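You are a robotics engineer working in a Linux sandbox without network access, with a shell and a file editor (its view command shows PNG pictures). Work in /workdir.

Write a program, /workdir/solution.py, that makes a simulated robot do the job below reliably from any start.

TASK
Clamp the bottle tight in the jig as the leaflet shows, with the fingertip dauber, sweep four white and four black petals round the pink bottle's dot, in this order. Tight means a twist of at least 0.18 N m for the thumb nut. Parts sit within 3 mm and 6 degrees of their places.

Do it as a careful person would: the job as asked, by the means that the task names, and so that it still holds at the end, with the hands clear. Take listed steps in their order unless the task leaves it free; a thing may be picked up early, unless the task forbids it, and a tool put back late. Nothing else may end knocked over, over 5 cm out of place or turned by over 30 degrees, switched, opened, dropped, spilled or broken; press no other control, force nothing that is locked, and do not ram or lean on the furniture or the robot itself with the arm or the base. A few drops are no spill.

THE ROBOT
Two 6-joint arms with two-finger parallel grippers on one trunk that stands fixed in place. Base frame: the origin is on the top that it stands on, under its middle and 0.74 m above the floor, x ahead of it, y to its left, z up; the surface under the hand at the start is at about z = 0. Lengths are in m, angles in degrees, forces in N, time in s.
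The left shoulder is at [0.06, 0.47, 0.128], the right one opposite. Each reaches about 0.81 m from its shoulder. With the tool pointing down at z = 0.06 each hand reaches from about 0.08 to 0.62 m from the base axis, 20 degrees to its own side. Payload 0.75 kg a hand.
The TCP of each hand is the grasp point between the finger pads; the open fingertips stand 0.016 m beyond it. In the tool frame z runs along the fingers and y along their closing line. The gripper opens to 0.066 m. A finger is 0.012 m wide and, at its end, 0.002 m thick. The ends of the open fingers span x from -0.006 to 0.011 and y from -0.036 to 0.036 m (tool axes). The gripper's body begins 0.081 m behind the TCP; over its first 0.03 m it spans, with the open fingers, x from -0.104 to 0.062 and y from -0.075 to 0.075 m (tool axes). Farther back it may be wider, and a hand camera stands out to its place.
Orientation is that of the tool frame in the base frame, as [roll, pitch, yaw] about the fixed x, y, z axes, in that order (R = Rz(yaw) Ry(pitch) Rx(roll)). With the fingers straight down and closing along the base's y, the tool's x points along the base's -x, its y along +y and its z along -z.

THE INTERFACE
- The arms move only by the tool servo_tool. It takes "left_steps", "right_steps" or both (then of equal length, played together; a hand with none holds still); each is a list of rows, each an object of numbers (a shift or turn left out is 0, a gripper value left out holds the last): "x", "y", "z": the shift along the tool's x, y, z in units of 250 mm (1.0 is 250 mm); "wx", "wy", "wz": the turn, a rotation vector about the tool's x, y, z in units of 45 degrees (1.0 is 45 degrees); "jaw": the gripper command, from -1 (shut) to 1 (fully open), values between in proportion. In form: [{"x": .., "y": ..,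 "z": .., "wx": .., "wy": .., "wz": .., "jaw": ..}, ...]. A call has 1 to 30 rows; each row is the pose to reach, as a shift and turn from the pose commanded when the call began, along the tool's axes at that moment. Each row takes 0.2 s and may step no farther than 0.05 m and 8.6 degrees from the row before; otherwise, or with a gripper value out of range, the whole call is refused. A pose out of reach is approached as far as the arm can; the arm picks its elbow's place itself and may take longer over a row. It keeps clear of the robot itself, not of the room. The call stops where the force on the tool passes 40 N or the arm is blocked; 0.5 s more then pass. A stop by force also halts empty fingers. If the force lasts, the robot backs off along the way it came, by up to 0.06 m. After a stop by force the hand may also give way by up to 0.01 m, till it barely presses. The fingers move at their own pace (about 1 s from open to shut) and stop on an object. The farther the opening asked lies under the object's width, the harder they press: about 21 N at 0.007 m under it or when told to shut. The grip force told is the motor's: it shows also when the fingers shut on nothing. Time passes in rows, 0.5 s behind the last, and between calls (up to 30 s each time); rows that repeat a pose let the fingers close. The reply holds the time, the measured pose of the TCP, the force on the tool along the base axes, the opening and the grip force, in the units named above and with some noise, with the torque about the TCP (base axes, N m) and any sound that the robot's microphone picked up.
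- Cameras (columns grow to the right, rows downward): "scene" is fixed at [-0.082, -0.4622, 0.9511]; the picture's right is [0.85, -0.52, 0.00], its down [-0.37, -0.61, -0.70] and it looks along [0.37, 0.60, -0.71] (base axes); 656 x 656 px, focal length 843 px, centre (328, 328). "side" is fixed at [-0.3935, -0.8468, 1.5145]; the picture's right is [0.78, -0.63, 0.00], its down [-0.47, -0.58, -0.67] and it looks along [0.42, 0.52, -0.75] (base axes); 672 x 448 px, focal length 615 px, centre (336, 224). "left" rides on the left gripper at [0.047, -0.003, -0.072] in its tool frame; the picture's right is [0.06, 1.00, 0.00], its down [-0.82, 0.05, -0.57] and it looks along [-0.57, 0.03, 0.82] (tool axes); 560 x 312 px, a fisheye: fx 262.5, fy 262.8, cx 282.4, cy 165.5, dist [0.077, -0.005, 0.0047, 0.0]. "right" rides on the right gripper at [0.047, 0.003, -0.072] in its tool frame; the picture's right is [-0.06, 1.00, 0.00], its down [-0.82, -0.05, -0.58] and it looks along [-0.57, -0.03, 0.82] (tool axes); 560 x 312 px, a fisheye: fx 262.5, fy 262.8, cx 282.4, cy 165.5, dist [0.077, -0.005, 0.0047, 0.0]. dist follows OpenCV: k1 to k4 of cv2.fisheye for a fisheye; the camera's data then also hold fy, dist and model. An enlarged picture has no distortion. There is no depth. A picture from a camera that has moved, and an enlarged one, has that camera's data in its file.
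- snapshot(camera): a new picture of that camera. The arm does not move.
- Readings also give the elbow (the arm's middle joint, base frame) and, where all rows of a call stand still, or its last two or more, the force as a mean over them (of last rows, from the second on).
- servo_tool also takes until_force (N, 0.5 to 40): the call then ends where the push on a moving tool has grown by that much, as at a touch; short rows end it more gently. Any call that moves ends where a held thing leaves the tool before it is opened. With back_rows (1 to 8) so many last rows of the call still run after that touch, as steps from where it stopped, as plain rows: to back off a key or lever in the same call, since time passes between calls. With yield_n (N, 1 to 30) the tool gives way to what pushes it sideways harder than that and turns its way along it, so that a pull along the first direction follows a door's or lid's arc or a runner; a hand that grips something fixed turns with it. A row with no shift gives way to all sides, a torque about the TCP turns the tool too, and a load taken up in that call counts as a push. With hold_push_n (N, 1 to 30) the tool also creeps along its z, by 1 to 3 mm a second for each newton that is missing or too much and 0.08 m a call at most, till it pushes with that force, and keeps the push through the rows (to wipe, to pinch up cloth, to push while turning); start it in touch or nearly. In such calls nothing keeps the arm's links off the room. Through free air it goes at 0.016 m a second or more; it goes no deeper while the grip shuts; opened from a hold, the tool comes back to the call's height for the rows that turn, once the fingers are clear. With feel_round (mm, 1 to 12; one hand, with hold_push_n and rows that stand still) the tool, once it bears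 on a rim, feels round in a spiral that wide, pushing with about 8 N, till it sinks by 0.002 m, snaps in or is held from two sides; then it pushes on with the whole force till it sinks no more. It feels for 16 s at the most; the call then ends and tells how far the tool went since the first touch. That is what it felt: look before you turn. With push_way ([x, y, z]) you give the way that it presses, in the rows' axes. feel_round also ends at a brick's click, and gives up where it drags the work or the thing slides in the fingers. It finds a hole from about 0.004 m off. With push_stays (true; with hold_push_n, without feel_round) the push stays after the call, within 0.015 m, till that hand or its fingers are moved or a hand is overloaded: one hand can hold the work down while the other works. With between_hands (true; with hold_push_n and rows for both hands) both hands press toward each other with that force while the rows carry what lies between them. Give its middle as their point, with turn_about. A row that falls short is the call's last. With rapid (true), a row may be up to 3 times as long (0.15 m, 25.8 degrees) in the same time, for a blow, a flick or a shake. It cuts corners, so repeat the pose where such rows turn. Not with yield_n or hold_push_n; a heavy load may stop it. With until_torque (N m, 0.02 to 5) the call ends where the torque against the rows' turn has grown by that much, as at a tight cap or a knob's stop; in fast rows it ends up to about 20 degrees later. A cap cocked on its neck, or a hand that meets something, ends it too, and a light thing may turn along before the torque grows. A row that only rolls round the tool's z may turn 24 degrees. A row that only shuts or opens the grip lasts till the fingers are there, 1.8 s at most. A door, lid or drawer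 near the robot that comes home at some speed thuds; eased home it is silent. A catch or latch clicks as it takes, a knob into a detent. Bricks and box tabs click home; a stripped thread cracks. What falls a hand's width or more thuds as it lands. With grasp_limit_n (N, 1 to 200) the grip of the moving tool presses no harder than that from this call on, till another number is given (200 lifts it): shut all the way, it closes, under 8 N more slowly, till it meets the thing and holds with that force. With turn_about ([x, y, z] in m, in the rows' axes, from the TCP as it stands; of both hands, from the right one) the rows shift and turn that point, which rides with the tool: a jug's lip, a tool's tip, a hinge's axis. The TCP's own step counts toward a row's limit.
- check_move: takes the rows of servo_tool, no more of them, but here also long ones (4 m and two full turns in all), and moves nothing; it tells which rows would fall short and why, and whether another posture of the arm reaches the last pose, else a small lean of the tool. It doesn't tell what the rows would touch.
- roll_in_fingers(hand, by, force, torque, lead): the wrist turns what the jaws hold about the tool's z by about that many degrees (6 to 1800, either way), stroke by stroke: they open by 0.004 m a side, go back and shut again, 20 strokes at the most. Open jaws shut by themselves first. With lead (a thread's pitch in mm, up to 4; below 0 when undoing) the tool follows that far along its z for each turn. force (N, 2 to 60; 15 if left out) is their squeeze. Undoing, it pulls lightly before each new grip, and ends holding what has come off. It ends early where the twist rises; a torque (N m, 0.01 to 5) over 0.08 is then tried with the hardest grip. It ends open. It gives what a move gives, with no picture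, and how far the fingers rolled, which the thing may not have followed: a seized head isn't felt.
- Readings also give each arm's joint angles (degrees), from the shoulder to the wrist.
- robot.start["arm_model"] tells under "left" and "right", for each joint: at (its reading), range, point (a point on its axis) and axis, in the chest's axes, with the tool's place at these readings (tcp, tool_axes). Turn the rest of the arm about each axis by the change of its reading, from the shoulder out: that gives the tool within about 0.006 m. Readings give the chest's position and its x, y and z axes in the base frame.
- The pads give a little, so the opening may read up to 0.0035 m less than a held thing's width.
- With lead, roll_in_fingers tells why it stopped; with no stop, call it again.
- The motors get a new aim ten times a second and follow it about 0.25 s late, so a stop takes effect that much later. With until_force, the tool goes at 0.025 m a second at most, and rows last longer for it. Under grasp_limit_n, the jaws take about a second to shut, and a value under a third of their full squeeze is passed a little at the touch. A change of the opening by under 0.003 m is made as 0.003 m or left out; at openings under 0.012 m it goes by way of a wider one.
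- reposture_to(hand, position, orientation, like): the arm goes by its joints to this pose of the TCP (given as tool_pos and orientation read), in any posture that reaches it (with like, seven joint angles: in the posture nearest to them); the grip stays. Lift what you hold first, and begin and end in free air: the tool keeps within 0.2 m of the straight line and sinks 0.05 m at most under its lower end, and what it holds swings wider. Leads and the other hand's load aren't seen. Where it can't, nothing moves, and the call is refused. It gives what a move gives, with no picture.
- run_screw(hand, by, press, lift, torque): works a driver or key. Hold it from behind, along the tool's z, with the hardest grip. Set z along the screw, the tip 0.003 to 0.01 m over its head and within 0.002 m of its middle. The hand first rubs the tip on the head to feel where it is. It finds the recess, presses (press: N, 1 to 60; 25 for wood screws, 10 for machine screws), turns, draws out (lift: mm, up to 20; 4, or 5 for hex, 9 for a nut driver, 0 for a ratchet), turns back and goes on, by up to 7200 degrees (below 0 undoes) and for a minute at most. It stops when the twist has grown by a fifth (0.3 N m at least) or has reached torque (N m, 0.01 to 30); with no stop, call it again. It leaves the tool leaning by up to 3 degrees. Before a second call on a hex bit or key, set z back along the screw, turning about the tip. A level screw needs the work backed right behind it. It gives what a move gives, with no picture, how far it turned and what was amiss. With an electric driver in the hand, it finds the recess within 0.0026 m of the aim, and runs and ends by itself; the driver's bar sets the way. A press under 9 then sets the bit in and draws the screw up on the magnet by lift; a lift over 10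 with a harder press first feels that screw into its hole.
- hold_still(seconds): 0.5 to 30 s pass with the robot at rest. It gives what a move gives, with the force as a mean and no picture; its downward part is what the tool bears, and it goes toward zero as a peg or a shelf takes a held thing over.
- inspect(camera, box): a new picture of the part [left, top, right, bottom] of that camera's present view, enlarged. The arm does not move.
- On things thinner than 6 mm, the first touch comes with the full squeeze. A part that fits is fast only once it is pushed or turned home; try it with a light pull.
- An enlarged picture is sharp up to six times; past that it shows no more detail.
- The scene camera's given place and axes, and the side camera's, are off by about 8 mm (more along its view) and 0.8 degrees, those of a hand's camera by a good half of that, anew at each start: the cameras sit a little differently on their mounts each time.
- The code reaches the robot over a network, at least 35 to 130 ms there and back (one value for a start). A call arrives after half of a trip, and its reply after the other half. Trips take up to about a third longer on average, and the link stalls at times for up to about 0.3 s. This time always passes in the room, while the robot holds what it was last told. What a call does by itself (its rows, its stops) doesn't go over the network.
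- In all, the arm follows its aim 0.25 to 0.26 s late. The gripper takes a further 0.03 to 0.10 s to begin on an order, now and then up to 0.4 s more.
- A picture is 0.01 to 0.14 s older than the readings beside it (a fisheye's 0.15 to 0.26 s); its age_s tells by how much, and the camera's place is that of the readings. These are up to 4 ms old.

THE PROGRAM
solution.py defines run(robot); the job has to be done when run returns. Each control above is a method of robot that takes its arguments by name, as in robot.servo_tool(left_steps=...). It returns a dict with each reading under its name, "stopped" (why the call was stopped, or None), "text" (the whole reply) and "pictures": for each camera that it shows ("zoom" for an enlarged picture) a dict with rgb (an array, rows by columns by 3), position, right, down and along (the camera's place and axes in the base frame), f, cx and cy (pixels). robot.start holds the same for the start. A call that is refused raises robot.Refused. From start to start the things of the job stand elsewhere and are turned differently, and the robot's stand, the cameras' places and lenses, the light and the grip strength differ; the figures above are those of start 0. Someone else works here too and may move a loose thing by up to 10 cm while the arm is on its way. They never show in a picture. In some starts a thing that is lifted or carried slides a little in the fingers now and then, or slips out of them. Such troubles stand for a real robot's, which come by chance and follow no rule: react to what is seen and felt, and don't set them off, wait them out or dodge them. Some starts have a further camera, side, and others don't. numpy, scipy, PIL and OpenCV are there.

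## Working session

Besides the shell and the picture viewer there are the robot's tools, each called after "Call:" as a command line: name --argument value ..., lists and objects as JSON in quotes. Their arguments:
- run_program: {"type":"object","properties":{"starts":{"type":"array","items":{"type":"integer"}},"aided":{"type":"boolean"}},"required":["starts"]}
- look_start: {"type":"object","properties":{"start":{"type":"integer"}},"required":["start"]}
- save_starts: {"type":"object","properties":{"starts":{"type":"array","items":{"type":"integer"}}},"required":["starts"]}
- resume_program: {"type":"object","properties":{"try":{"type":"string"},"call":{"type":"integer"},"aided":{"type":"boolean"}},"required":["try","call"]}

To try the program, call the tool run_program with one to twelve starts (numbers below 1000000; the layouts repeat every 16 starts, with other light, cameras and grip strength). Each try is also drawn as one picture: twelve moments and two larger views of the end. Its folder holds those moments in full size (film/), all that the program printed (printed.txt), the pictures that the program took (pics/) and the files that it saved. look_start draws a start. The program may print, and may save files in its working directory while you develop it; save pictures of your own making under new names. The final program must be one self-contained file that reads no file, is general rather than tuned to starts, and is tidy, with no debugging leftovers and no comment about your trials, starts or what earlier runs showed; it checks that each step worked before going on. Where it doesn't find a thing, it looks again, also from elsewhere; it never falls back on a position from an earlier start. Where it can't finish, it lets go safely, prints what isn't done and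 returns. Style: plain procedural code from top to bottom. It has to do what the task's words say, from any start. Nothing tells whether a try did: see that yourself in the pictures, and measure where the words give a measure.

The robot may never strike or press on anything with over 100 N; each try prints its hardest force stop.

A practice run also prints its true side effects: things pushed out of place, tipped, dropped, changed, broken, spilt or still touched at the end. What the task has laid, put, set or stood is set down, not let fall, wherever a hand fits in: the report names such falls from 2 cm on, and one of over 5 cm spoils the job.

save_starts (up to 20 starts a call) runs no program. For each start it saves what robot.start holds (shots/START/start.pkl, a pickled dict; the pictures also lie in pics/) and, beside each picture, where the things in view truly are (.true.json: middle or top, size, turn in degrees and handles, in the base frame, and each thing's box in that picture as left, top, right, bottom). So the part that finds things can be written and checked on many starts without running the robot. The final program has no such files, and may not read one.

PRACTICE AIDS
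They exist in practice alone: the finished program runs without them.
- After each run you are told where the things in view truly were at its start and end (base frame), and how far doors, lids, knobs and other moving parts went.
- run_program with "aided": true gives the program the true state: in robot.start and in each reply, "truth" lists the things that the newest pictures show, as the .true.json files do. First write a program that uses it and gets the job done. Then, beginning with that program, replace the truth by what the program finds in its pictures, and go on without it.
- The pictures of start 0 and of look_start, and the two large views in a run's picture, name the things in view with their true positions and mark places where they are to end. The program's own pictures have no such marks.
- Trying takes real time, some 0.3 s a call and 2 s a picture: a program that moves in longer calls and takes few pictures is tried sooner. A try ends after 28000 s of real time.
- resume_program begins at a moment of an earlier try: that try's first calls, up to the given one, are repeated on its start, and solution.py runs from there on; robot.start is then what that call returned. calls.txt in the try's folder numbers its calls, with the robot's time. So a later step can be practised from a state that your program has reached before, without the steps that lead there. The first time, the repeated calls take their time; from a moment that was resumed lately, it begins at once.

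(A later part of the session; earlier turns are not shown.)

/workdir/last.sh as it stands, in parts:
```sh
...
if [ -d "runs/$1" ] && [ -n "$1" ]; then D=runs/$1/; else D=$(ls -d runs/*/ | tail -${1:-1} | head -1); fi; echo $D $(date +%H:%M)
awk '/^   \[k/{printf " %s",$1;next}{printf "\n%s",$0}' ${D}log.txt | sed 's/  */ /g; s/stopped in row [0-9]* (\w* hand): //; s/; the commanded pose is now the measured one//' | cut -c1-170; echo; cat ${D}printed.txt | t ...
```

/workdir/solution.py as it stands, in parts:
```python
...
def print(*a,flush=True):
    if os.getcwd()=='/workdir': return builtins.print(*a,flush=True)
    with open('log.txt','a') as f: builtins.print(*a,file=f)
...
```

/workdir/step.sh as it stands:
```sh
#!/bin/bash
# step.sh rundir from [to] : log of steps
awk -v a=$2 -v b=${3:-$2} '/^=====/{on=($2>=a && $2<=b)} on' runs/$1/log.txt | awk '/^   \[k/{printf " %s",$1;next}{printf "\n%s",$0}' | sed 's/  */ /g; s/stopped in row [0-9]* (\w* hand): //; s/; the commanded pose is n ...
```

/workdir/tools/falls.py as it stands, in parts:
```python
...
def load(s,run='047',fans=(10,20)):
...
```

View /tmp/m.png

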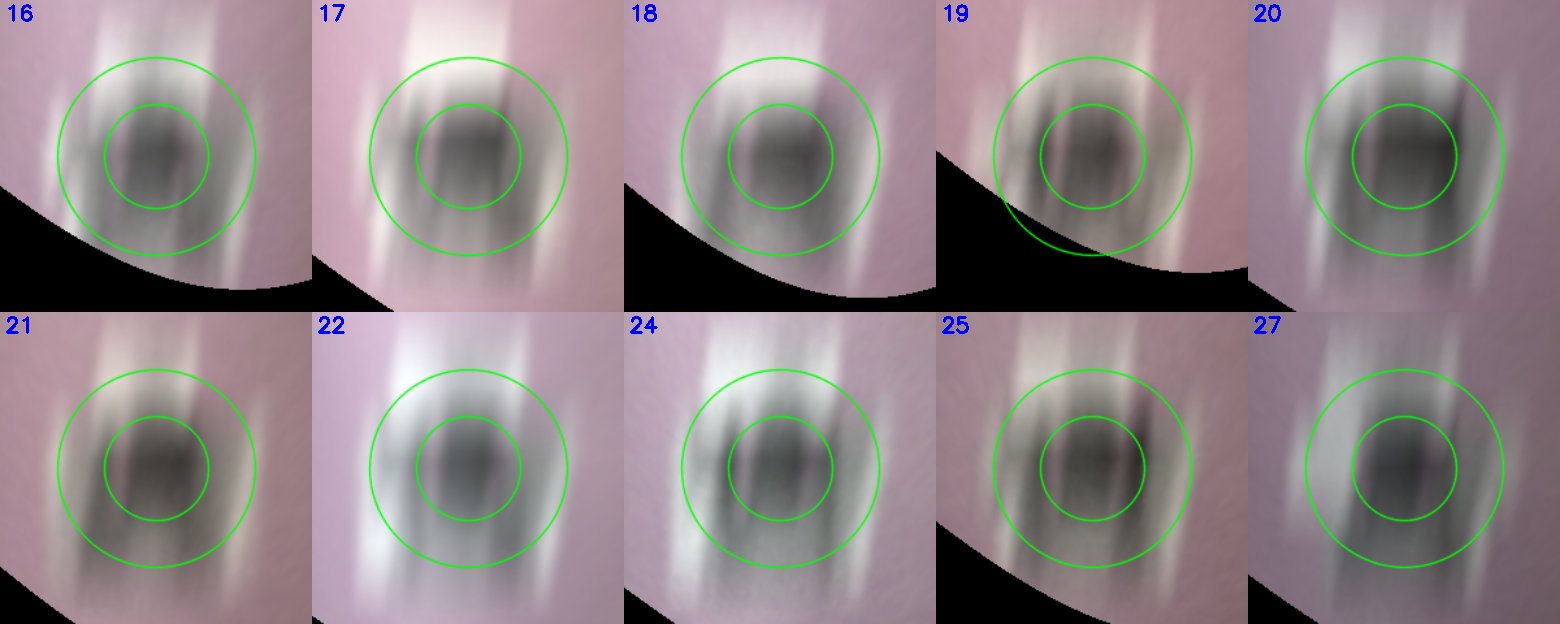

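View /tmp/m_27.png

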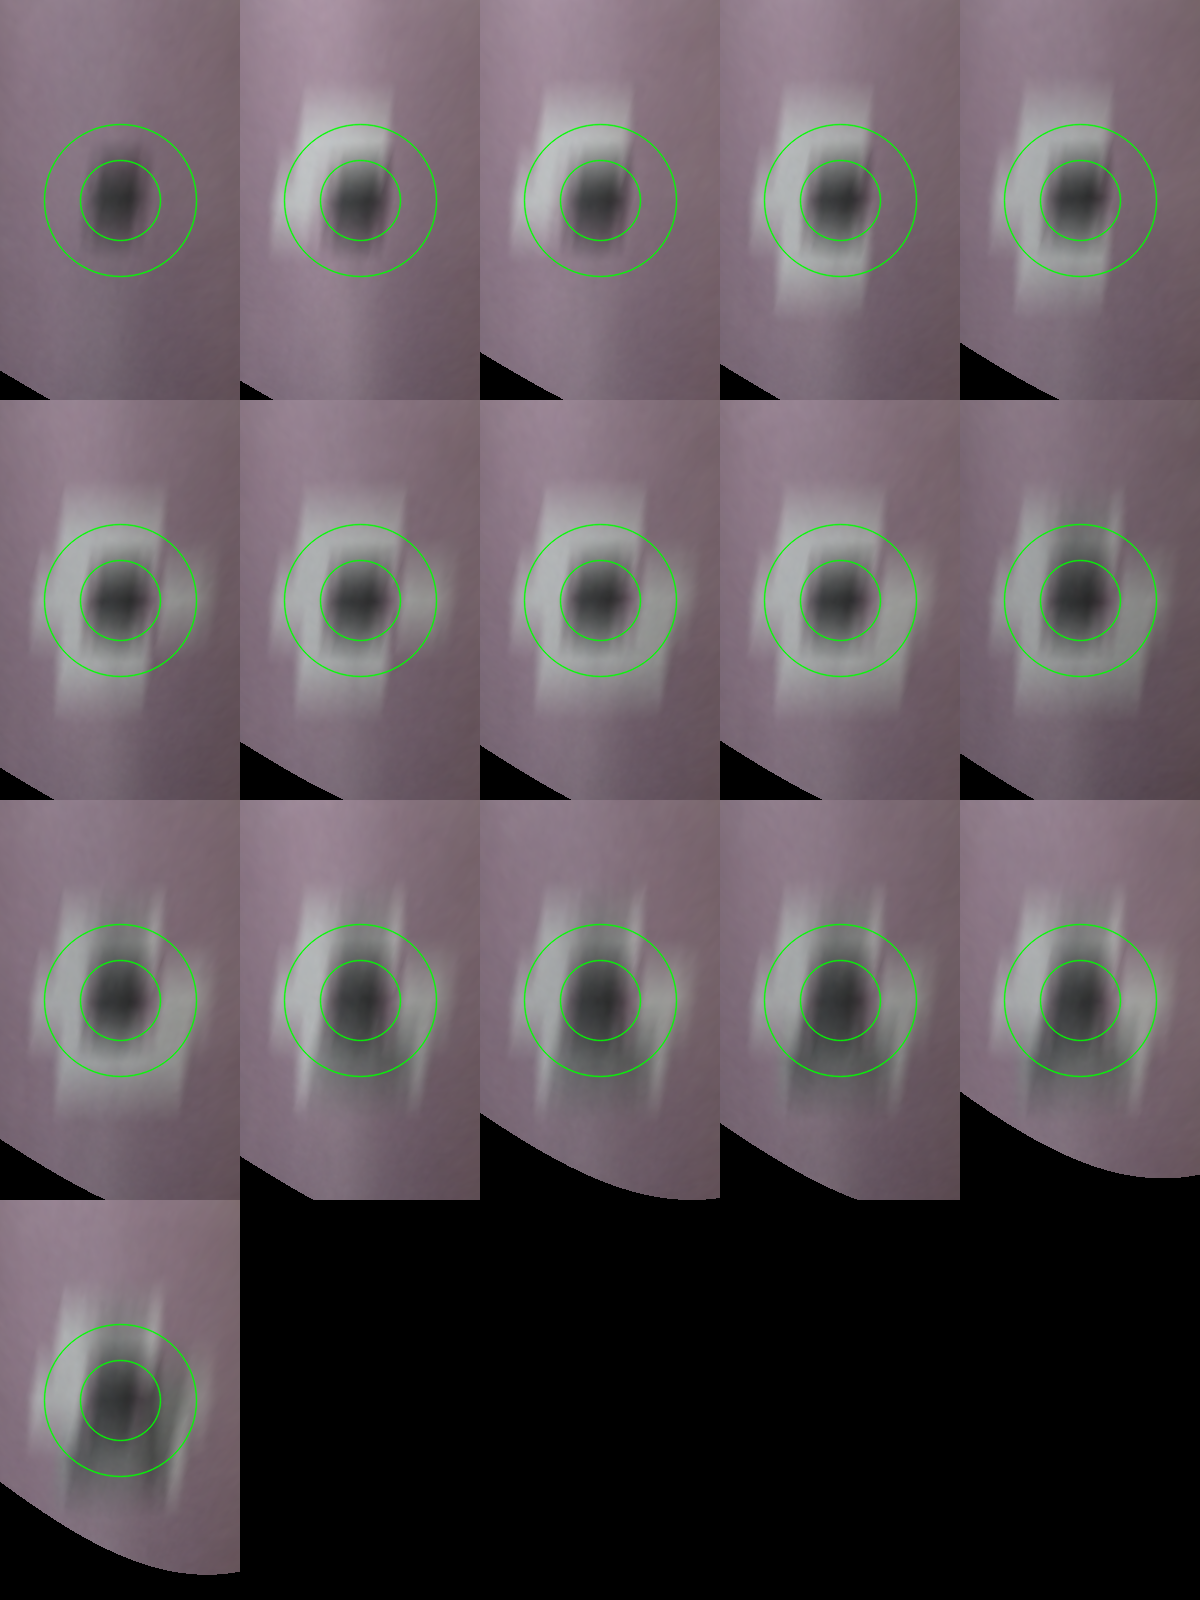

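```bash
cd /workdir; grep -h -E "^=====.*petal|petal change|^tip|^dip" runs/046_start27/log.txt | cut -c1-150; ls runs/046_start27 | grep -v '^k' ; cat runs/046_start27/printed.txt | tail; for s in 16 17 18 19 20 21 22 24 25 27; do echo $s $(grep -h "petal change" runs/046_start$s/log.txt | awk '{printf "%.2f/%.2f ", $3,$4}'); done
```

```text
===== 22 paint_petal white 15.8 -5 95 attempt 0 call 1025 t 1428.8
dip [2.45 0.45 0.83]
tip 0.039623044 -0.18153578
petal change 0.2788038 -0.13953614
===== 23 paint_petal white 15.8 185 85 attempt 0 call 1095 t 1516.2
dip [3.12 0.73 0.6 ]
tip 0.044047073 -0.18404506
petal change 0.00246761 -0.12530762
===== 24 paint_petal white 15.8 5 -95 attempt 0 call 1143 t 1572.4
dip [3.18 1.15 0.99]
tip 0.059152648 -0.1802468
petal change 0.023497395 -0.13281415
===== 25 paint_petal white 15.8 175 275 attempt 0 call 1190 t 1627.9
dip [2.79 0.57 1.12]
tip 0.055860043 -0.18973422
petal change 0.0007876009 -0.11629159
===== 26 paint_petal black 13.3 -50 50 attempt 0 call 1237 t 1683.3
dip [ 1.31  2.67 -0.48]
tip -0.88965464 -0.10423713
petal change -0.28651416 -0.004676113
===== 27 paint_petal black 13.3 130 230 attempt 0 call 1283 t 1737.1
dip [ 1.73  0.01 -1.56]
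tip -0.8931311 -0.09176658
petal change -0.3839761 -0.002795401
===== 28 paint_petal black 13.3 140 40 attempt 0 call 1335 t 1795.8
dip [ 3.2  -0.24 -2.77]
tip -0.89052 -0.10155632
petal change -0.12004401 -0.0018379595
===== 29 paint_petal black 13.3 220 320 attempt 0 call 1386 t 1853.4
dip [ 1.83  1.41 -1.03]
tip -0.89325124 -0.09385703
petal change -0.37794092 -0.028918948
calls.txt
film
film.png
log.txt
pics
printed.txt
records.pkl
solution.py
state_01.pkl
state_02.pkl
state_03.pkl
state_04.pkl
state_05.pkl
state_06.pkl
state_07.pkl
state_08.pkl
state_09.pkl
state_10.pkl
state_11.pkl
state_12.pkl
state_13.pkl
state_14.pkl
state_15.pkl
state_16.pkl
state_17.pkl
state_18.pkl
state_19.pkl
state_20.pkl
state_21.pkl
state_22.pkl
state_23.pkl
state_24.pkl
state_25.pkl
state_26.pkl
state_27.pkl
state_28.pkl
state_29.pkl
state_30.pkl
state_31.pkl
trace.txt
16 0.17/-0.13 0.02/-0.13 0.00/-0.14 -0.00/-0.13 -0.20/-0.01 -0.42/-0.00 -0.33/-0.01 -0.42/-0.01
17 0.13/-0.16 -0.06/-0.15 0.03/-0.14 0.00/-0.15 -0.03/-0.01 -0.05/-0.00 -0.42/0.00 -0.33/-0.01 -0.40/0.00
18 0.12/-0.16 0.09/-0.13 0.02/-0.13 -0.00/-0.13 -0.13/-0.01 -0.42/-0.01 -0.33/-0.01 -0.38/-0.00
19 0.23/-0.16 0.03/-0.13 -0.00/-0.14 0.00/-0.15 -0.24/-0.01 -0.45/-0.01 -0.47/-0.06 -0.43/-0.01
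20 0.25/-0.14 0.01/-0.14 0.02/-0.15 -0.01/-0.15 -0.17/-0.01 -0.43/-0.01 -0.36/-0.03 -0.48/-0.04
21 0.16/-0.13 0.02/-0.13 -0.02/-0.14 0.00/-0.13 -0.20/-0.00 -0.47/-0.01 -0.45/-0.03 -0.39/-0.01
22 0.23/-0.14 0.01/-0.13 0.02/-0.14 -0.02/-0.10 -0.23/-0.01 -0.39/-0.01 -0.31/-0.03 -0.43/-0.02
24 0.23/-0.13 0.00/-0.12 0.01/-0.13 -0.00/-0.14 -0.20/-0.04 -0.39/-0.02 -0.31/-0.01 -0.41/-0.04
25 0.25/-0.14 -0.00/-0.13 -0.00/-0.15 0.01/-0.15 -0.17/-0.02 -0.38/-0.01 -0.34/-0.01 -0.46/-0.03
27 0.28/-0.14 0.00/-0.13 0.02/-0.13 0.00/-0.12 -0.29/-0.00 -0.38/-0.00 -0.12/-0.00 -0.38/-0.03
```

```bash
cd /workdir; ./step.sh 046_start27 28; ./step.sh 046_start25 28
```

```text
===== 28 paint_petal black 13.3 140 40 attempt 0 call 1335 t 1795.8
load match 0.98 of 129 [-0.1 0.04 -0.08 -0.08 0.15 0.03] [k178]
load match 0.98 of 129 [-0. 0. -0.01 -0. 0.02 0. ] [k179]
jig match 0.00 of 0 [ 0. -0. -0. 0. 0. 0.]
 paints [(0.1, array([ 473. , -289.5]), array([ 448. , -248.5]))]
leads [4.11 4.54 3.18 3.34 2.67]
 down [-0.18 -0.69 4.44] [ 0.19 0.68 -0.33]
 down [ 0.84 -0.73 2.49] [-0.84 0.73 -0.06]
 down [ 0.89 -0. 0.34] [-0.88 -0. 0.14]
 down [ 1.34 0.41 -1.14] [-1.33 -0.41 -0.53]
 down [ 2.14 -0.71 -1.98] [-2.13 0.71 -1.17]
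 down [ 2.56 -1.13 -2.54] [-2.55 1.13 -1.45]
 down [ 3.2 -0.24 -2.77] [-3.21 0.24 -3.84]
dip [ 3.2 -0.24 -2.77]
load match 0.96 of 130 [ 0.09 -0.01 -0.12 0.09 0.16 -0.05] [k180]
load match 0.97 of 130 [ 0. 0. -0.02 0. 0.01 -0. ] [k181]
jig match 0.93 of 104 [ 0.26 -0.33 0.15 0.18 -0.05 0.04]
tip -0.89052 -0.10155632
leads [-10.06 -9.83 -9.89 -10.95 -10.9 ]
 down [ 0.93 -1.39 1.05] [-0.92 1.39 0.62]
 down [ 0.67 -0.9 -0.69] [-0.67 0.91 -0.27]
 down [ 0.75 -0.9 -0.64] [-0.75 0.9 -2.07]
 down [ 1.39 0.83 -0.84] [-1.38 -0.82 -3.82]
 r 12.1 a 140 h -1.2 extra [ 0.23 -1.17 0. ] lead [ 1.01 -6.1 -2.57]
 r 13.4 a 136 h -1.1 extra [ 0.04 -1.76 0. ] lead [ 0.21 -5.81 -2.35]
 r 12.8 a 132 h -1.1 extra [ 0.06 -2.41 0. ] lead [ 0.29 -6.18 -2.24]
 r 13.3 a 125 h -1.0 extra [-0.02 -2.72 0. ] lead [ 0.1 -6.04 -2.15]
 r 12.9 a 120 h -1.1 extra [-0.09 -3.29 0. ] lead [-0.08 -6.38 -2.19]
 r 13.3 a 115 h -1.0 extra [-0.33 -3.69 0. ] lead [-0.57 -6.59 -2.18]
 r 13.6 a 103 h -1.0 extra [-0.19 -3.53 0. ] lead [ 0.03 -4.91 -1.77]
 r 14.2 a 97 h -1.1 extra [-0.57 -3.43 0. ] lead [-1.29 -3.51 -1.49]
 r 14.0 a 85 h -1.0 extra [-0.45 -3.22 0. ] lead [-0.53 -1.53 -1.56]
 r 13.3 a 74 h -0.9 extra [-0.21 -3.28 0. ] lead [-0.12 -1.33 -1.96]
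 r 13.4 a 64 h -0.4 extra [-0.15 -3.28 0. ] lead [-0.3 -1.35 -2.3 ]
 r 13.1 a 51 h -1.0 extra [ 0.2 -3.57 0. ] lead [ 0.51 -1.07 -2. ]
 r 13.7 a 39 h -1.1 extra [ 0.45 -3.58 0. ] lead [ 0.66 -0.47 -1.76]
load match 0.96 of 133 [ 0.17 -0. -0.16 0.08 2.21 -0.04] [k182]
load match 0.96 of 133 [-0.01 0. -0.07 -0. 0.09 0. ] [k183]
jig match 0.85 of 97 [ 0.33 0.12 -0.15 0.05 -0.03 -0.04]
petal change -0.12004401 -0.0018379595


===== 28 paint_petal black 13.3 220 320 attempt 0 call 1183 t 1558.0
load match 0.96 of 134 [ 0.05 -0.03 -0.02 -0.01 -0.21 0.01] [k174]
load match 0.96 of 134 [ 0. -0. 0.01 0. -0.02 -0. ] [k175]
jig match 0.00 of 0 [-0. -0. 0. 0. 0. -0.]
 paints []
load match 0.98 of 133 [-0.04 0. -0.01 0.02 0.18 -0.01] [k176]
load match 0.98 of 133 [-0.01 0. -0.01 -0. 0.02 0. ] [k177]
jig match 0.99 of 123 [ 0.85 0.36 -0.55 -0.02 0.01 -0.07]
 paints [(0.099, array([ 414.6, -297. ]), array([ 435.6, -253. ]))]
leads [1.2 1.84 0.59 1.82 1.31]
 down [-0.22 -0.47 1.75] [0.23 0.47 1.28]
 down [ 1.18 -0.66 -0.42] [-1.17 0.65 0.16]
 down [ 1.52 -0.1 -1.5 ] [-1.51 0.1 -0.94]
 down [ 1.42 -0.37 -2.37] [-1.41 0.36 -1.14]
 down [ 2.29 -1.26 -3.26] [-2.28 1.26 -1.12]
 down [ 2.01 -1.08 -3.5 ] [-2. 1.07 -1.77]
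 down [ 3.25 0. -3.83] [-3.24 -0. -3.68]
dip [ 3.25 0. -3.83]
load match 0.89 of 133 [ 0.05 0.03 -0.14 -0.01 0.34 0. ] [k178]
load match 0.89 of 133 [-0. 0. -0.03 -0. 0.03 0. ] [k179]
jig match 0.89 of 79 [ 0.19 0.14 -0.42 -0.03 -0.04 -0.08]
tip -0.8981458 -0.12808198
leads [-10.09 -10.68 -10.66 -10.83 -10.48]
 down [-0.15 0.06 0.25] [ 0.15 -0.05 0.66]
 down [0.16 0.45 0.16] [-0.16 -0.43 -1.91]
 down [0.94 1.69 0.06] [-0.94 -1.67 -3.9 ]
 r 13.0 a 234 h 0.3 extra [ 0.49 -0.05 0. ] lead [ 1.49 1.48 -1.63]
 r 12.9 a 247 h 0.2 extra [0.77 0.08 0. ] lead [ 1.28 -0.38 -1.69]
 r 13.1 a 258 h 0.8 extra [0.93 0.11 0. ] lead [ 1.25 -1.52 -2.24]
 r 13.4 a 264 h 0.6 extra [ 0.72 -0.11 0. ] lead [ 0.46 -3.52 -1.92]
 r 13.5 a 272 h 0.8 extra [ 0.63 -0.4 0. ] lead [ 0.59 -5.41 -2.04]
 r 13.7 a 279 h 0.9 extra [ 0.59 -0.79 0. ] lead [ 0.64 -6.98 -2.08]
 r 13.5 a 287 h 0.8 extra [ 0.58 -1.05 0. ] lead [ 0.76 -7.93 -2.15]
 r 13.0 a 294 h 0.7 extra [ 0.4 -1.23 0. ] lead [ 0.33 -8.2 -2.17]
 r 12.9 a 299 h 0.5 extra [ 0.08 -1.49 0. ] lead [-0.18 -8.26 -1.97]
 r 13.3 a 308 h 0.6 extra [ 0.09 -1.6 0. ] lead [ 0.33 -8.17 -2.11]
 r 13.1 a 319 h 0.5 extra [ 0.05 -1.49 0. ] lead [ 0.38 -8.3 -2.26]
load match 0.92 of 134 [-0.01 -0. 0.08 0.06 -0.01 -0.04] [k180]
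load match 0.92 of 134 [-0. 0. 0.02 0. -0.01 -0. ] [k181]
jig match 0.89 of 71 [ 0.29 0.26 0.02 -0.05 0.08 0.08]
petal change -0.45556697 -0.034148686
```

```bash
cd /workdir; grep -E "^=====.*petal" runs/046_start17/log.txt;  ./step.sh 046_start17 25 27 | grep -v -E "match|paints|way with"
```

```text
===== 21 paint_petal white 15.8 -5 95 attempt 0 call 829 t 1145.6
===== 22 paint_petal white 15.8 185 85 attempt 0 call 901 t 1230.0
===== 23 paint_petal white 15.8 5 -95 attempt 0 call 950 t 1284.3
===== 24 paint_petal white 15.8 175 275 attempt 0 call 998 t 1337.3
===== 25 paint_petal black 13.3 -50 50 attempt 0 call 1047 t 1390.9
===== 26 paint_petal black 13.3 -50 50 attempt 0 call 1099 t 1446.6
===== 27 paint_petal black 13.3 130 230 attempt 0 call 1148 t 1500.0
===== 28 paint_petal black 13.3 140 40 attempt 0 call 1201 t 1556.2
===== 29 paint_petal black 13.3 220 320 attempt 0 call 1254 t 1612.8

===== 25 paint_petal black 13.3 -50 50 attempt 0 call 1047 t 1390.9
leads [5.52 5.59 5.56 5.66 5.95]
 down [ 0.08 -0.91 2.36] [-0.06 0.9 0.25]
 down [0.33 0.54 1.07] [-0.31 -0.55 -0.72]
 down [ 0.85 -0.34 -0.62] [-0.84 0.34 -0.32]
 down [ 1.9 1.07 -1.19] [-1.88 -1.08 -1.44]
 down [ 2.44 0.92 -1.62] [-2.43 -0.94 -3.57]
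dip [ 2.44 0.92 -1.62]
tip -0.9677814 -0.06867769
leads [-10.46 -10.1 -11.71 -11.1 -11.24]
 down [-0.17 0.95 1.23] [ 0.18 -0.94 0.16]
 down [0.06 1.23 0.07] [-0.06 -1.22 -0.85]
 down [0.04 1.13 0.05] [-0.03 -1.12 -1.99]
 down [0.05 1.3 0.04] [-0.05 -1.29 -3.99]
 r 14.0 a -44 h 0.1 extra [ 0.17 -0.45 0. ] lead [ 1.12 -8.56 -1.8 ]
 r 13.6 a -35 h -0.0 extra [ 0.3 -0.51 0. ] lead [ 1.08 -7.67 -1.92]
 r 13.5 a -28 h 0.0 extra [ 0.38 -0.77 0. ] lead [ 1.1 -7.65 -1.98]
 r 13.7 a -26 h 0.0 extra [ 0.59 -1.64 0. ] lead [ 1.55 -8.97 -1.8 ]
 r 13.5 a -26 h 0.1 extra [ 0.76 -2.6 0. ] lead [ 1.68 -9.9 -1.86]
 r 13.2 a -11 h -0.3 extra [ 0.61 -2.02 0. ] lead [ 1.02 -7.04 -2.02]
 r 13.9 a -3 h -0.5 extra [ 0.86 -2.03 0. ] lead [ 1.93 -6.89 -1.8 ]
 r 13.5 a 3 h -0.3 extra [ 1.14 -2.39 0. ] lead [ 2.38 -6.64 -2.19]
 r 13.4 a 19 h -0.3 extra [ 0.77 -1.84 0. ] lead [ 1. -4.56 -2.12]
 r 14.8 a 36 h -0.8 extra [ 0.46 -0.86 0. ] lead [ 0.83 -1.66 -1.34]
 r 14.4 a 46 h -0.8 extra [ 0.49 -0.42 0. ] lead [ 1.51 1.27 -1.81]
 r 13.4 a 55 h -0.9 extra [ 0.58 -0.46 0. ] lead [ 1.66 1.22 -2.13]
petal change -0.03386318 -0.0051818127
===== 26 paint_petal black 13.3 -50 50 attempt 0 call 1099 t 1446.6
leads [4.94 5.57 4.82 4.45 4.78]
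 down [-0.03 0.22 3.7 ] [ 0.05 -0.24 -0.54]
 down [ 0.32 -0.25 2.49] [-0.31 0.25 -0.8 ]
 down [0.06 0.31 0.33] [-0.05 -0.31 0.15]
 down [ 0.66 1.55 -0.3 ] [-0.65 -1.57 -1.38]
 down [ 1.1 1.65 -0.75] [-1.09 -1.66 -3.56]
dip [ 1.1 1.65 -0.75]
tip -0.9607004 -0.073327094
leads [-10.02 -10.56 -12.19 -11.54 -10.35]
 down [-0.01 -0.54 0.66] [ 0.01 0.56 -0.4 ]
 down [ 0.37 -0.21 -0.13] [-0.36 0.22 -1.22]
 down [ 0.49 -0.06 -0.17] [-0.49 0.07 -3.97]
 r 14.1 a -46 h 0.1 extra [ 0.16 -0.71 0. ] lead [ 0.87 -8.99 -1.58]
 r 13.8 a -44 h 0.0 extra [ 0.22 -1.48 0. ] lead [ 0.92 -9.85 -1.63]
 r 13.5 a -33 h -0.2 extra [ 0.32 -1.39 0. ] lead [ 1.04 -8.28 -1.95]
 r 14.3 a -28 h 0.1 extra [ 0.75 -1.86 0. ] lead [ 2. -8.96 -1.99]
 r 14.1 a -23 h -0.1 extra [ 1.12 -2.3 0. ] lead [ 2.45 -8.72 -1.97]
 r 14.1 a -22 h -0.1 extra [ 1.59 -3.24 0. ] lead [ 3.05 -10.02 -1.87]
 r 13.4 a -17 h 0.3 extra [ 1.73 -3.76 0. ] lead [ 2.7 -9.88 -2.39]
 r 13.5 a 7 h -0.6 extra [ 1.16 -2.26 0. ] lead [ 0.98 -5.27 -1.95]
 r 13.1 a 10 h -0.2 extra [ 1.51 -2.86 0. ] lead [ 2.84 -6.95 -2.47]
 r 12.7 a 17 h -0.4 extra [ 1.54 -3.27 0. ] lead [ 2.34 -7.1 -2.22]
 r 16.1 a 39 h -0.8 extra [ 0.99 -1.46 0. ] lead [ 0.91 -1.76 -1.1 ]
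 r 15.2 a 47 h -0.6 extra [ 1.31 -0.78 0. ] lead [ 2.79 3. -1.92]
petal change -0.05286029 -0.0031152684
===== 27 paint_petal black 13.3 130 230 attempt 0 call 1148 t 1500.0
leads [-5.45 -4.64 -5.07 -5.1 -5.38]
 down [1.91 1.08 4.02] [-1.9 -1.08 -0.72]
 down [1.63 0.2 2.43] [-1.61 -0.21 -0.42]
 down [1.27 0.17 0.76] [-1.26 -0.17 -0.34]
 down [ 1.02 -0.32 -0.75] [-1.02 0.33 -0.5 ]
 down [ 1.42 0.65 -1.31] [-1.41 -0.65 -1.45]
 down [ 2.4 1.38 -1.35] [-2.39 -1.37 -3.96]
dip [ 2.4 1.38 -1.35]
tip -0.97220457 -0.07810073
leads [ -8.04 -8.78 -11.3 -9.26 -8.28]
 down [-0.2 0.9 -0.14] [ 0.2 -0.89 0.06]
 down [-0.14 1.14 -0.26] [ 0.14 -1.13 -1.89]
 down [ 0.12 1.27 -0.28] [-0.11 -1.26 -3.98]
 r 13.0 a 128 h -0.2 extra [0.5 0.94 0. ] lead [ 1.99 8.09 -1.92]
 r 13.7 a 137 h -0.3 extra [0.36 1.06 0. ] lead [ 0.84 7.37 -2.01]
 r 13.5 a 143 h -0.3 extra [0.38 1.47 0. ] lead [ 0.85 8.41 -1.88]
 r 13.0 a 144 h -0.3 extra [0.6 2.19 0. ] lead [ 1.39 9.3 -1.77]
 r 12.7 a 146 h -0.3 extra [0.91 2.95 0. ] lead [ 1.92 9.94 -1.84]
 r 13.3 a 155 h -0.1 extra [0.92 3.01 0. ] lead [ 1.5 8.81 -2.24]
 r 13.0 a 156 h -0.2 extra [0.95 3.84 0. ] lead [ 1.4 10.43 -1.98]
 r 14.4 a 175 h -0.4 extra [0.78 2.68 0. ] lead [ 0.97 6.24 -2.08]
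 r 13.8 a 184 h -0.4 extra [0.59 2.63 0. ] lead [ 0.44 5.73 -1.8 ]
 r 13.6 a 195 h -0.0 extra [0.55 2.45 0. ] lead [ 0.7 5.02 -2.09]
 r 13.1 a 201 h 0.1 extra [0.36 2.79 0. ] lead [ 0.25 5.39 -2.39]
 r 14.3 a 216 h 0.1 extra [0.63 2.04 0. ] lead [ 1.26 2.99 -1.88]
 r 13.7 a 225 h 0.2 extra [0.55 1.85 0. ] lead [ 0.48 0.89 -2.19]
 r 13.1 a 233 h 0.1 extra [0.37 1.98 0. ] lead [ 0.19 1.34 -2.38]
petal change -0.4159391 0.00053467415
```

```bash
cd /workdir; for s in 16 17 18 19 20 21 22 24 25 27; do echo "## $s"; grep -h -E "^ *paints|^dip|petal change" runs/046_start$s/log.txt | sed 's/array//g; s/  */ /g' | awk '/paints/{p=$0} /^dip/{d=$0} /petal change/{printf "%s | %s | %.2f %.2f\n", substr(p,1,110), d, $3, $4}'; done
```

```text
## 16
 paints [(0.106, ([ 413.8, -285. ]), ([ 413.8, -236. ]))] | dip [ 2.89 0.87 -0.91] | 0.17 -0.13
 paints [(0.1, ([ 413.8, -285.5]), ([ 414.8, -235.5]))] | dip [ 2.78 0.46 -1.45] | 0.02 -0.13
 paints [(0.102, ([ 414.3, -285.5]), ([ 414.3, -236.5]))] | dip [ 1.64 1.62 -1.18] | 0.00 -0.14
 paints [(0.103, ([ 415.3, -284. ]), ([ 415.3, -236. ]))] | dip [ 2.39 1.85 -0.8 ] | -0.00 -0.13
 paints [(0.1, ([ 416.3, -284. ]), ([ 415.3, -236. ]))] | dip [ 1.6 1.07 -3.87] | -0.20 -0.01
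 paints [(0.103, ([ 415.8, -283. ]), ([ 415.8, -235. ]))] | dip [ 2.28 2.22 -3.45] | -0.42 -0.00
 paints [(0.101, ([ 416.8, -283. ]), ([ 416.8, -235. ]))] | dip [ 2.74 1.27 -4.35] | -0.33 -0.01
 paints [(0.098, ([ 418.8, -281. ]), ([ 418.8, -233. ]))] | dip [ 2.11 1.31 -3.51] | -0.42 -0.01
## 17
 paints [(0.107, ([ 467.9, -324.6]), ([ 466.9, -276.6]))] | dip [2.06 1.01 0.94] | 0.13 -0.16
 paints [(0.103, ([ 469.4, -323.6]), ([ 468.4, -275.6]))] | dip [2.06 0.86 1.02] | -0.06 -0.15
 paints [(0.1, ([ 469.9, -323.6]), ([ 468.9, -275.6]))] | dip [3.17 0.3 1.32] | 0.03 -0.14
 paints [(0.099, ([ 471.4, -323.6]), ([ 469.4, -275.6]))] | dip [3.85 1.79 1.24] | 0.00 -0.15
 paints [(0.1, ([ 472.4, -323.6]), ([ 470.4, -275.6]))] | dip [ 2.44 0.92 -1.62] | -0.03 -0.01
 paints [(0.099, ([ 472.4, -322.6]), ([ 471.4, -273.6]))] | dip [ 1.1 1.65 -0.75] | -0.05 -0.00
 paints [(0.101, ([ 472.9, -321.1]), ([ 471.9, -273.1]))] | dip [ 2.4 1.38 -1.35] | -0.42 0.00
 paints [(0.1, ([ 473.4, -320.1]), ([ 472.4, -273.1]))] | dip [ 3.29 -0.75 -2.96] | -0.33 -0.01
 paints [(0.099, ([ 473.9, -319.6]), ([ 473.9, -271.6]))] | dip [ 1.42 2.67 -0.54] | -0.40 0.00
## 18
 paints [(0.11, ([ 438.9, -269.7]), ([ 424.9, -222.7]))] | dip [1.86 1.7 0.35] | 0.12 -0.16
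 paints [(0.107, ([ 439.9, -269.2]), ([ 424.9, -222.2]))] | dip [2.06 2.75 0.88] | 0.09 -0.13
 paints [(0.109, ([ 440.4, -267.7]), ([ 426.4, -221.7]))] | dip [1.53 2.63 0.6 ] | 0.02 -0.13
 paints [(0.109, ([ 441.4, -268.7]), ([ 427.4, -221.7]))] | dip [1.57 1.29 0.9 ] | -0.00 -0.13
 paints [(0.107, ([ 443.4, -267.2]), ([ 427.4, -221.2]))] | dip [ 1.77 2.71 -0.61] | -0.13 -0.01
 paints [(0.109, ([ 443.4, -267.2]), ([ 427.4, -220.2]))] | dip [ 1.34 2.44 -0.85] | -0.42 -0.01
 paints [(0.108, ([ 442.4, -266.7]), ([ 427.4, -219.7]))] | dip [ 2.28 1.02 -0.86] | -0.33 -0.01
 paints [(0.108, ([ 443.9, -265.2]), ([ 428.9, -219.2]))] | dip [ 0.86 1.53 -1.29] | -0.38 -0.00
## 19
 paints [(0.104, ([ 416., -264.]), ([ 407., -216.]))] | dip [2.65 1.38 0.1 ] | 0.23 -0.16
 paints [(0.099, ([ 416.5, -264. ]), ([ 407.5, -217. ]))] | dip [ 1.72 -0.52 -0.01] | 0.03 -0.13
 paints [(0.099, ([ 418. , -262.5]), ([ 408. , -216.5]))] | dip [1.49 1.45 0.39] | -0.00 -0.14
 paints [(0.1, ([ 418. , -262.5]), ([ 408. , -215.5]))] | dip [3.61 0.9 0.11] | 0.00 -0.15
 paints [(0.104, ([ 419., -263.]), ([ 409., -215.]))] | dip [ 2.64 1.22 -2.79] | -0.24 -0.01
 paints [(0.1, ([ 419., -262.]), ([ 409., -215.]))] | dip [ 2.49 1.76 -2.59] | -0.45 -0.01
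 paints [(0.103, ([ 419. , -261.5]), ([ 410. , -213.5]))] | dip [ 2.47 -0.34 -1.93] | -0.47 -0.06
 paints [(0.09, ([ 421.5, -259.5]), ([ 410.5, -213.5]))] | dip [ 3.61 0.23 -3.85] | -0.43 -0.01
## 20
 paints [(0.107, ([ 418.5, -330.1]), ([ 420.5, -281.1]))] | dip [2.83 1.83 1.65] | 0.25 -0.14
 paints [(0.105, ([ 418.5, -330.6]), ([ 420.5, -280.6]))] | dip [2.54 0.06 1.31] | 0.01 -0.14
 paints [(0.102, ([ 419.5, -329.6]), ([ 420.5, -280.6]))] | dip [3.09 2.1 1.15] | 0.02 -0.15
 paints [(0.105, ([ 420. , -329.1]), ([ 421. , -281.1]))] | dip [ 2.8 -0.16 1.66] | -0.01 -0.15
 paints [(0.102, ([ 420.5, -329.1]), ([ 422.5, -280.1]))] | dip [ 1.99 1.64 -0.79] | -0.17 -0.01
 paints [(0.102, ([ 421.5, -328.6]), ([ 422.5, -279.6]))] | dip [0.87 3.41 0.17] | -0.43 -0.01
 paints [(0.101, ([ 421. , -328.1]), ([ 422. , -280.1]))] | dip [ 0.95 0.58 -0.8 ] | -0.36 -0.03
 paints [(0.103, ([ 420.5, -329.1]), ([ 422.5, -280.1]))] | dip [ 1.23 1.54 -1.23] | -0.48 -0.04
## 21
 paints [(0.084, ([ 430.1, -268.9]), ([ 435.1, -219.9]))] | dip [1.23 2.02 0.28] | 0.16 -0.13
 paints [(0.091, ([ 431.6, -268.4]), ([ 435.6, -221.4]))] | dip [-0.13 2.58 -0.48] | 0.02 -0.13
 paints [(0.095, ([ 432.6, -267.9]), ([ 436.6, -219.9]))] | dip [ 1.9 -0.08 0.31] | -0.02 -0.14
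 paints [(0.086, ([ 432.6, -267.9]), ([ 436.6, -220.9]))] | dip [ 1.02 0.63 -0.31] | 0.00 -0.13
 paints [(0.089, ([ 433.6, -268.4]), ([ 437.6, -220.4]))] | dip [ 2.44 -0.01 -4.14] | -0.20 -0.00
 paints [(0.087, ([ 433.6, -266.4]), ([ 438.6, -219.4]))] | dip [ 2.31 2.23 -3.37] | -0.47 -0.01
 paints [(0.087, ([ 435.1, -265.9]), ([ 440.1, -217.9]))] | dip [ 2.86 0.85 -2.92] | -0.45 -0.03
 paints [(0.089, ([ 435.6, -264.9]), ([ 439.6, -218.9]))] | dip [ 2.1 -0.21 -4.07] | -0.39 -0.01
## 22
 paints [(0.111, ([ 469. , -266.1]), ([ 455. , -219.1]))] | dip [1.5 1.42 0.83] | 0.23 -0.14
 paints [(0.109, ([ 469. , -266.6]), ([ 455. , -219.6]))] | dip [2.25 1.47 0.95] | 0.01 -0.13
 paints [(0.11, ([ 470. , -266.1]), ([ 456. , -220.1]))] | dip [1.72 1.37 0.86] | 0.02 -0.14
 paints [(0.109, ([ 471. , -265.1]), ([ 457. , -218.1]))] | dip [2.41 0.2 1.36] | -0.02 -0.10
 paints [(0.109, ([ 471. , -265.6]), ([ 457. , -219.6]))] | dip [ 1.71 1.92 -1.63] | -0.23 -0.01
 paints [(0.108, ([ 471. , -265.6]), ([ 457. , -218.6]))] | dip [ 2.17 1.48 -1.92] | -0.39 -0.01
 paints [(0.109, ([ 472. , -264.1]), ([ 458. , -218.1]))] | dip [ 2.12 1.07 -0.9 ] | -0.31 -0.03
 paints [(0.108, ([ 473. , -263.1]), ([ 460. , -217.1]))] | dip [ 2.42 1.4 -2.22] | -0.43 -0.02
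## 24
 paints [(0.095, ([ 422.3, -328.5]), ([ 429.3, -279.5]))] | dip [2.45 0.62 0.97] | 0.23 -0.13
 paints [(0.095, ([ 424.8, -328. ]), ([ 430.8, -280. ]))] | dip [2.87 1.74 1.27] | 0.00 -0.12
 paints [(0.092, ([ 425.8, -327. ]), ([ 431.8, -279. ]))] | dip [2.07 1.98 1.26] | 0.01 -0.13
 paints [(0.093, ([ 426.8, -327. ]), ([ 432.8, -279. ]))] | dip [3.4 2.77 1.06] | -0.00 -0.14
 paints [(0.092, ([ 428.8, -326. ]), ([ 433.8, -279. ]))] | dip [ 1.58 1.1 -1.96] | -0.20 -0.04
 paints [(0.095, ([ 428.3, -325.5]), ([ 434.3, -277.5]))] | dip [ 1.06 1.13 -1.89] | -0.39 -0.02
 paints [(0.091, ([ 428.3, -324.5]), ([ 434.3, -277.5]))] | dip [ 1.15 2.17 -1.32] | -0.31 -0.01
 paints [(0.093, ([ 429.3, -325. ]), ([ 435.3, -277. ]))] | dip [ 2.74 1.28 -1.94] | -0.41 -0.04
## 25
 paints [(0.079, ([ 414.6, -298. ]), ([ 440.6, -251. ]))] | dip [2.36 0.7 0.81] | 0.25 -0.14
 paints [(0.076, ([ 414.6, -297.5]), ([ 440.6, -250.5]))] | dip [4.05 0.95 1.04] | -0.00 -0.13
 paints [(0.072, ([ 415.6, -296. ]), ([ 441.6, -250. ]))] | dip [3.07 1. 0.71] | -0.00 -0.15
 paints [(0.075, ([ 415.6, -297. ]), ([ 441.6, -250. ]))] | dip [2.11 2.15 1.06] | 0.01 -0.15
 paints [(0.071, ([ 416.6, -296.5]), ([ 442.6, -250.5]))] | dip [ 2.4 1.97 -0.94] | -0.17 -0.02
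 paints [(0.073, ([ 416.6, -296.5]), ([ 442.6, -249.5]))] | dip [ 1.25 1.19 -0.81] | -0.38 -0.01
 paints [(0.097, ([ 414.6, -297. ]), ([ 434.6, -253. ]))] | dip [ 2.81 2.65 -2.8 ] | -0.34 -0.01
 paints [(0.099, ([ 414.6, -297. ]), ([ 435.6, -253. ]))] | dip [ 3.25 0. -3.83] | -0.46 -0.03
## 27
 paints [(0.102, ([ 471., -293.]), ([ 447., -250.]))] | dip [2.45 0.45 0.83] | 0.28 -0.14
 paints [(0.101, ([ 472. , -291.5]), ([ 447. , -249.5]))] | dip [3.12 0.73 0.6 ] | 0.00 -0.13
 paints [(0.101, ([ 472.5, -292.5]), ([ 448.5, -250.5]))] | dip [3.18 1.15 0.99] | 0.02 -0.13
 paints [(0.099, ([ 472.5, -290.5]), ([ 447.5, -248.5]))] | dip [2.79 0.57 1.12] | 0.00 -0.12
 paints [(0.101, ([ 473. , -291.5]), ([ 449. , -248.5]))] | dip [ 1.31 2.67 -0.48] | -0.29 -0.00
 paints [(0.101, ([ 472., -291.]), ([ 448., -248.]))] | dip [ 1.73 0.01 -1.56] | -0.38 -0.00
 paints [(0.1, ([ 473. , -289.5]), ([ 448. , -248.5]))] | dip [ 3.2 -0.24 -2.77] | -0.12 -0.00
 paints [(0.103, ([ 472.5, -290. ]), ([ 448.5, -247. ]))] | dip [ 1.83 1.41 -1.03] | -0.38 -0.03
```

```bash
cd /workdir; for s in 16 18 19 20 21 22 24 25 27; do k=$(grep -E "^=====.*black 13.3 140" runs/046_start$s/log.txt | awk '{print $2}'); echo "## $s"; ./step.sh 046_start$s $k | awk '/^tip/{on=1} on' | grep -E "leads|down|^ r |load match" | awk '/^ r /{n++; if(n%3!=1) next} {print}' | head -11 | cut -c1-100; done
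```

```text
## 16
leads [-5.9 -6.04 -7.14 -6.74 -6.5 ]
 down [-0.63 0.21 0.55] [ 0.64 -0.21 0.46]
 down [-0.57 0.67 -1.3 ] [ 0.58 -0.67 -0.17]
 down [-0.29 0.65 -1.8 ] [ 0.29 -0.66 -1.51]
 down [-0.05 1.14 -1.65] [ 0.06 -1.14 -4.17]
 r 13.1 a 131 h -1.8 extra [ 0.08 -0.28 0. ] lead [ 0.58 -3.73 -1.95]
 r 12.8 a 102 h -1.7 extra [ 0.59 -1.02 0. ] lead [ 0.8 -2.48 -2.18]
 r 12.7 a 73 h -1.9 extra [ 0.89 -2.11 0. ] lead [ 0.47 -2.02 -1.85]
 r 14.1 a 46 h -1.6 extra [ 1.02 -2.45 0. ] lead [ 1.1 1.9 -1.75]
load match 0.91 of 134 [ 0.11 0. 0.34 0.05 1.08 -0.03] [k171]
load match 0.92 of 134 [ 0.01 -0. 0.19 0. -0.11 -0. ] [k172]
## 18
leads [-7.24 -8.9 -8.6 -9.33 -9.14]
 down [-0.25 0.88 1.66] [ 0.25 -0.87 -0.05]
 down [ 1.5 0.69 -0.25] [-1.5 -0.67 -0.1 ]
 down [-0.83 0.55 -2. ] [ 0.84 -0.54 -0.25]
 down [-0.46 0.7 -3.39] [ 0.47 -0.69 -0.62]
 down [-0.95 1.34 -3.38] [ 0.95 -1.33 -2.01]
 down [-0.97 1.84 -3.55] [ 0.98 -1.83 -3.84]
 r 12.6 a 128 h -3.5 extra [ 0.46 -0.3 0. ] lead [ 1.49 -3.76 -2.08]
 r 14.3 a 88 h -3.8 extra [ 1.51 -0.15 0. ] lead [ 1.58 1.24 -1.33]
 r 14.7 a 62 h -3.4 extra [1.64 0.04 0. ] lead [ 1.79 4.38 -1.73]
 r 15.2 a 48 h -3.5 extra [1.2 1.57 0. ] lead [ 1.41 7.99 -1.56]
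## 19
leads [-7.51 -8.35 -8.74 -8.53 -8.87]
 down [ 1.63 -0.01 1.74] [-1.62 0.02 -0.16]
 down [ 1.96 -1.01 -0.29] [-1.95 1.02 0.02]
 down [ 2.59 0.1 -0.27] [-2.59 -0.09 -2.03]
 down [ 2.77 0.9 -0.2 ] [-2.77 -0.89 -4.07]
 r 11.1 a 136 h -1.0 extra [ 0.64 -1.01 0. ] lead [ 2.09 -5.43 -2.6 ]
 r 12.3 a 114 h -1.1 extra [ 0.71 -2.13 0. ] lead [ 0.79 -5.52 -2.26]
 r 14.7 a 92 h -1.2 extra [ 0.09 -2.2 0. ] lead [-0.85 -0.86 -1.03]
 r 13.6 a 68 h -0.7 extra [-0.21 -2.1 0. ] lead [-0.48 0.5 -1.87]
 r 13.8 a 33 h -0.9 extra [ 0.62 -2.33 0. ] lead [ 0.94 2.4 -1.91]
load match 0.96 of 137 [ 0.12 0.02 -0.12 -0.06 1.49 0.04] [k170]
## 20
leads [ -8.84 -9.63 -9.86 -10.22 -9.53]
 down [-0.57 0.43 0.1 ] [ 0.57 -0.43 0.78]
 down [-0.17 0.84 -1.06] [ 0.17 -0.83 -0.85]
 down [-0.21 1. -1.07] [ 0.21 -1. -2. ]
 down [-0.21 0.96 -1. ] [ 0.21 -0.95 -4.08]
 r 12.3 a 131 h -1.3 extra [ 0.43 -0.36 0. ] lead [ 1.4 -3.87 -1.83]
 r 12.6 a 110 h -1.4 extra [ 0.76 -1.99 0. ] lead [ 1.05 -4.8 -2.19]
 r 13.5 a 84 h -1.0 extra [ 0.53 -2.04 0. ] lead [ 0.15 -0.55 -1.94]
 r 13.7 a 57 h -1.4 extra [ 0.56 -2.24 0. ] lead [ 0.41 0.64 -1.55]
load match 0.94 of 129 [ 0.02 -0.02 -0.22 0.07 0.78 -0.03] [k176]
load match 0.95 of 129 [-0.01 -0. -0.04 0. 0.03 -0. ] [k177]
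## 21
leads [-8.12 -7.56 -8.29 -8.78 -8.57]
 down [-0.35 -0.3 1.14] [0.36 0.31 0.23]
 down [-0.24 -0.2 0.84] [ 0.25 0.21 -1.71]
 down [-0.43 -0.56 -2.78] [ 0.44 0.57 -0.39]
 down [ 0.01 0.86 -2.58] [-0. -0.85 -2.21]
 down [ 0.17 1.24 -2.6 ] [-0.17 -1.23 -3.99]
 r 14.6 a 121 h -2.3 extra [0.13 0.92 0. ] lead [ 0.7 -0.7 -1.7]
 r 13.7 a 103 h -2.8 extra [-0.79 -0.01 0. ] lead [-1.45 -0.6 -1.72]
 r 13.7 a 75 h -2.7 extra [-0.45 -0.9 0. ] lead [-0.25 -0.19 -1.82]
 r 13.2 a 45 h -2.7 extra [ 0.04 -1.28 0. ] lead [ 0.1 2.63 -1.88]
load match 0.86 of 139 [-0.04 -0.01 -0.3 0.04 0.74 -0.03] [k171]
## 22
leads [ -9.29 -8.93 -10.38 -9.97 -9.86]
 down [-0.59 1.22 1.26] [ 0.59 -1.21 -0.06]
 down [ 0.46 0.49 -0.23] [-0.46 -0.48 -0.52]
 down [-0.74 1.37 -1.56] [ 0.75 -1.36 -0.68]
 down [-0.32 1.46 -2.69] [ 0.32 -1.45 -0.88]
 down [-0.26 1.62 -2.73] [ 0.26 -1.61 -1.96]
 down [-0.27 1.77 -2.76] [ 0.28 -1.76 -3.98]
 r 12.3 a 128 h -2.5 extra [ 0.57 -0.2 0. ] lead [ 1.89 -3.5 -2.42]
 r 13.8 a 95 h -2.4 extra [ 1.29 -0.77 0. ] lead [ 1.38 -1.7 -2. ]
 r 13.6 a 68 h -2.3 extra [ 1.4 -0.89 0. ] lead [ 0.99 1.64 -1.93]
 r 13.8 a 43 h -2.7 extra [ 1.5 -0.91 0. ] lead [ 1.49 3.5 -1.58]
## 24
leads [-8.38 -9.84 -9.68 -9.83 -9.98]
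 down [0.26 0.45 2.3 ] [-0.25 -0.44 -0.76]
 down [ 0.11 0.15 -0. ] [-0.1 -0.14 0.29]
 down [-0.29 0.16 -0.88] [ 0.3 -0.15 -1.13]
 down [-0.23 0.25 -0.91] [ 0.24 -0.24 -1.98]
 down [-0.36 0.54 -1.17] [ 0.37 -0.53 -3.75]
 r 12.3 a 132 h -0.8 extra [ 0.36 -0.41 0. ] lead [ 1.14 -3.86 -2.5 ]
 r 12.8 a 112 h -0.9 extra [ 0.58 -1.8 0. ] lead [ 0.56 -4.58 -2.26]
 r 13.3 a 90 h -0.8 extra [ 0.17 -2.43 0. ] lead [-0.15 -2.67 -1.96]
 r 13.8 a 59 h -0.9 extra [ 0.58 -2.4 0. ] lead [ 0.51 0.58 -1.74]
 r 13.6 a 37 h -0.9 extra [ 0.35 -1.46 0. ] lead [ 0.15 3.74 -1.73]
## 25
leads [-9.36 -9.69 -9.08 -8.71 -9.52]
 down [0.02 0.54 0.57] [-0.02 -0.53 0.74]
 down [-1.52 1.23 -1.44] [ 1.52 -1.22 0.01]
 down [-1.43 1.47 -1.37] [ 1.43 -1.45 -2.07]
 down [-1.43 1.49 -1.3 ] [ 1.43 -1.47 -4.07]
 r 12.7 a 129 h -1.1 extra [ 0.33 -0.13 0. ] lead [ 1.03 -3.06 -1.88]
 r 13.2 a 99 h -0.9 extra [ 1.38 -1.15 0. ] lead [ 2.15 -3.26 -2.05]
 r 13.9 a 68 h -1.0 extra [ 1.73 -1.12 0. ] lead [ 1.54 1.38 -1.52]
 r 13.7 a 50 h -0.6 extra [ 1. -0.3 0. ] lead [ 0.49 4.39 -1.83]
load match 0.92 of 133 [ 0.15 -0.01 -0.07 0.1 1.89 -0.06] [k172]
load match 0.92 of 133 [-0.02 0. -0.05 -0. 0.09 0. ] [k173]
## 27
leads [-10.06 -9.83 -9.89 -10.95 -10.9 ]
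 down [ 0.93 -1.39 1.05] [-0.92 1.39 0.62]
 down [ 0.67 -0.9 -0.69] [-0.67 0.91 -0.27]
 down [ 0.75 -0.9 -0.64] [-0.75 0.9 -2.07]
 down [ 1.39 0.83 -0.84] [-1.38 -0.82 -3.82]
 r 12.1 a 140 h -1.2 extra [ 0.23 -1.17 0. ] lead [ 1.01 -6.1 -2.57]
 r 13.3 a 125 h -1.0 extra [-0.02 -2.72 0. ] lead [ 0.1 -6.04 -2.15]
 r 13.6 a 103 h -1.0 extra [-0.19 -3.53 0. ] lead [ 0.03 -4.91 -1.77]
 r 13.3 a 74 h -0.9 extra [-0.21 -3.28 0. ] lead [-0.12 -1.33 -1.96]
 r 13.7 a 39 h -1.1 extra [ 0.45 -3.58 0. ] lead [ 0.66 -0.47 -1.76]
load match 0.96 of 133 [ 0.17 -0. -0.16 0.08 2.21 -0.04] [k182]
```

```bash
cd /workdir; python3 -c "
import json
for t in json.load(open('shots/0/pics/000_side.true.json')) if __import__('os').path.exists('shots/0/pics/000_side.true.json') else []: print(t)
"; ls shots/0 shots/0/pics; python3 - <<'E'
import sys;sys.path.insert(0,'/workdir')
from solution import *
R=[r for r in pickle.load(open('runs/046_start27/records.pkl','rb')) if r['name']=='pal']
ims=[]
for r in R[4:]:
    v=r['view'];cam=r['tool']@r['mount']
    print(cam[:3,3]*1000, cam[:3,2])
    ims.append(cv2.resize(v['rgb'],None,fx=1.5,fy=1.5,interpolation=cv2.INTER_CUBIC))
cv2.imwrite('/tmp/m.png',np.vstack([np.hstack(ims[:2]),np.hstack(ims[2:4])])[...,::-1])
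E
```

```text
time_s
things
shots/0:
pics
start.pkl

shots/0/pics:
000_left.json
000_left.png
000_left.true.json
000_right.json
000_right.png
000_right.true.json
000_scene.json
000_scene.png
000_scene.true.json
000_side.json
000_side.png
000_side.true.json
[ 380.98 -378.    170.3 ] [ 0.79  0.37 -0.5 ]
[ 384.12 -376.02  168.61] [ 0.79  0.37 -0.49]
[ 376.44 -377.25  167.32] [ 0.81  0.37 -0.46]
[ 375.52 -379.59  162.62] [ 0.83  0.38 -0.41]
```

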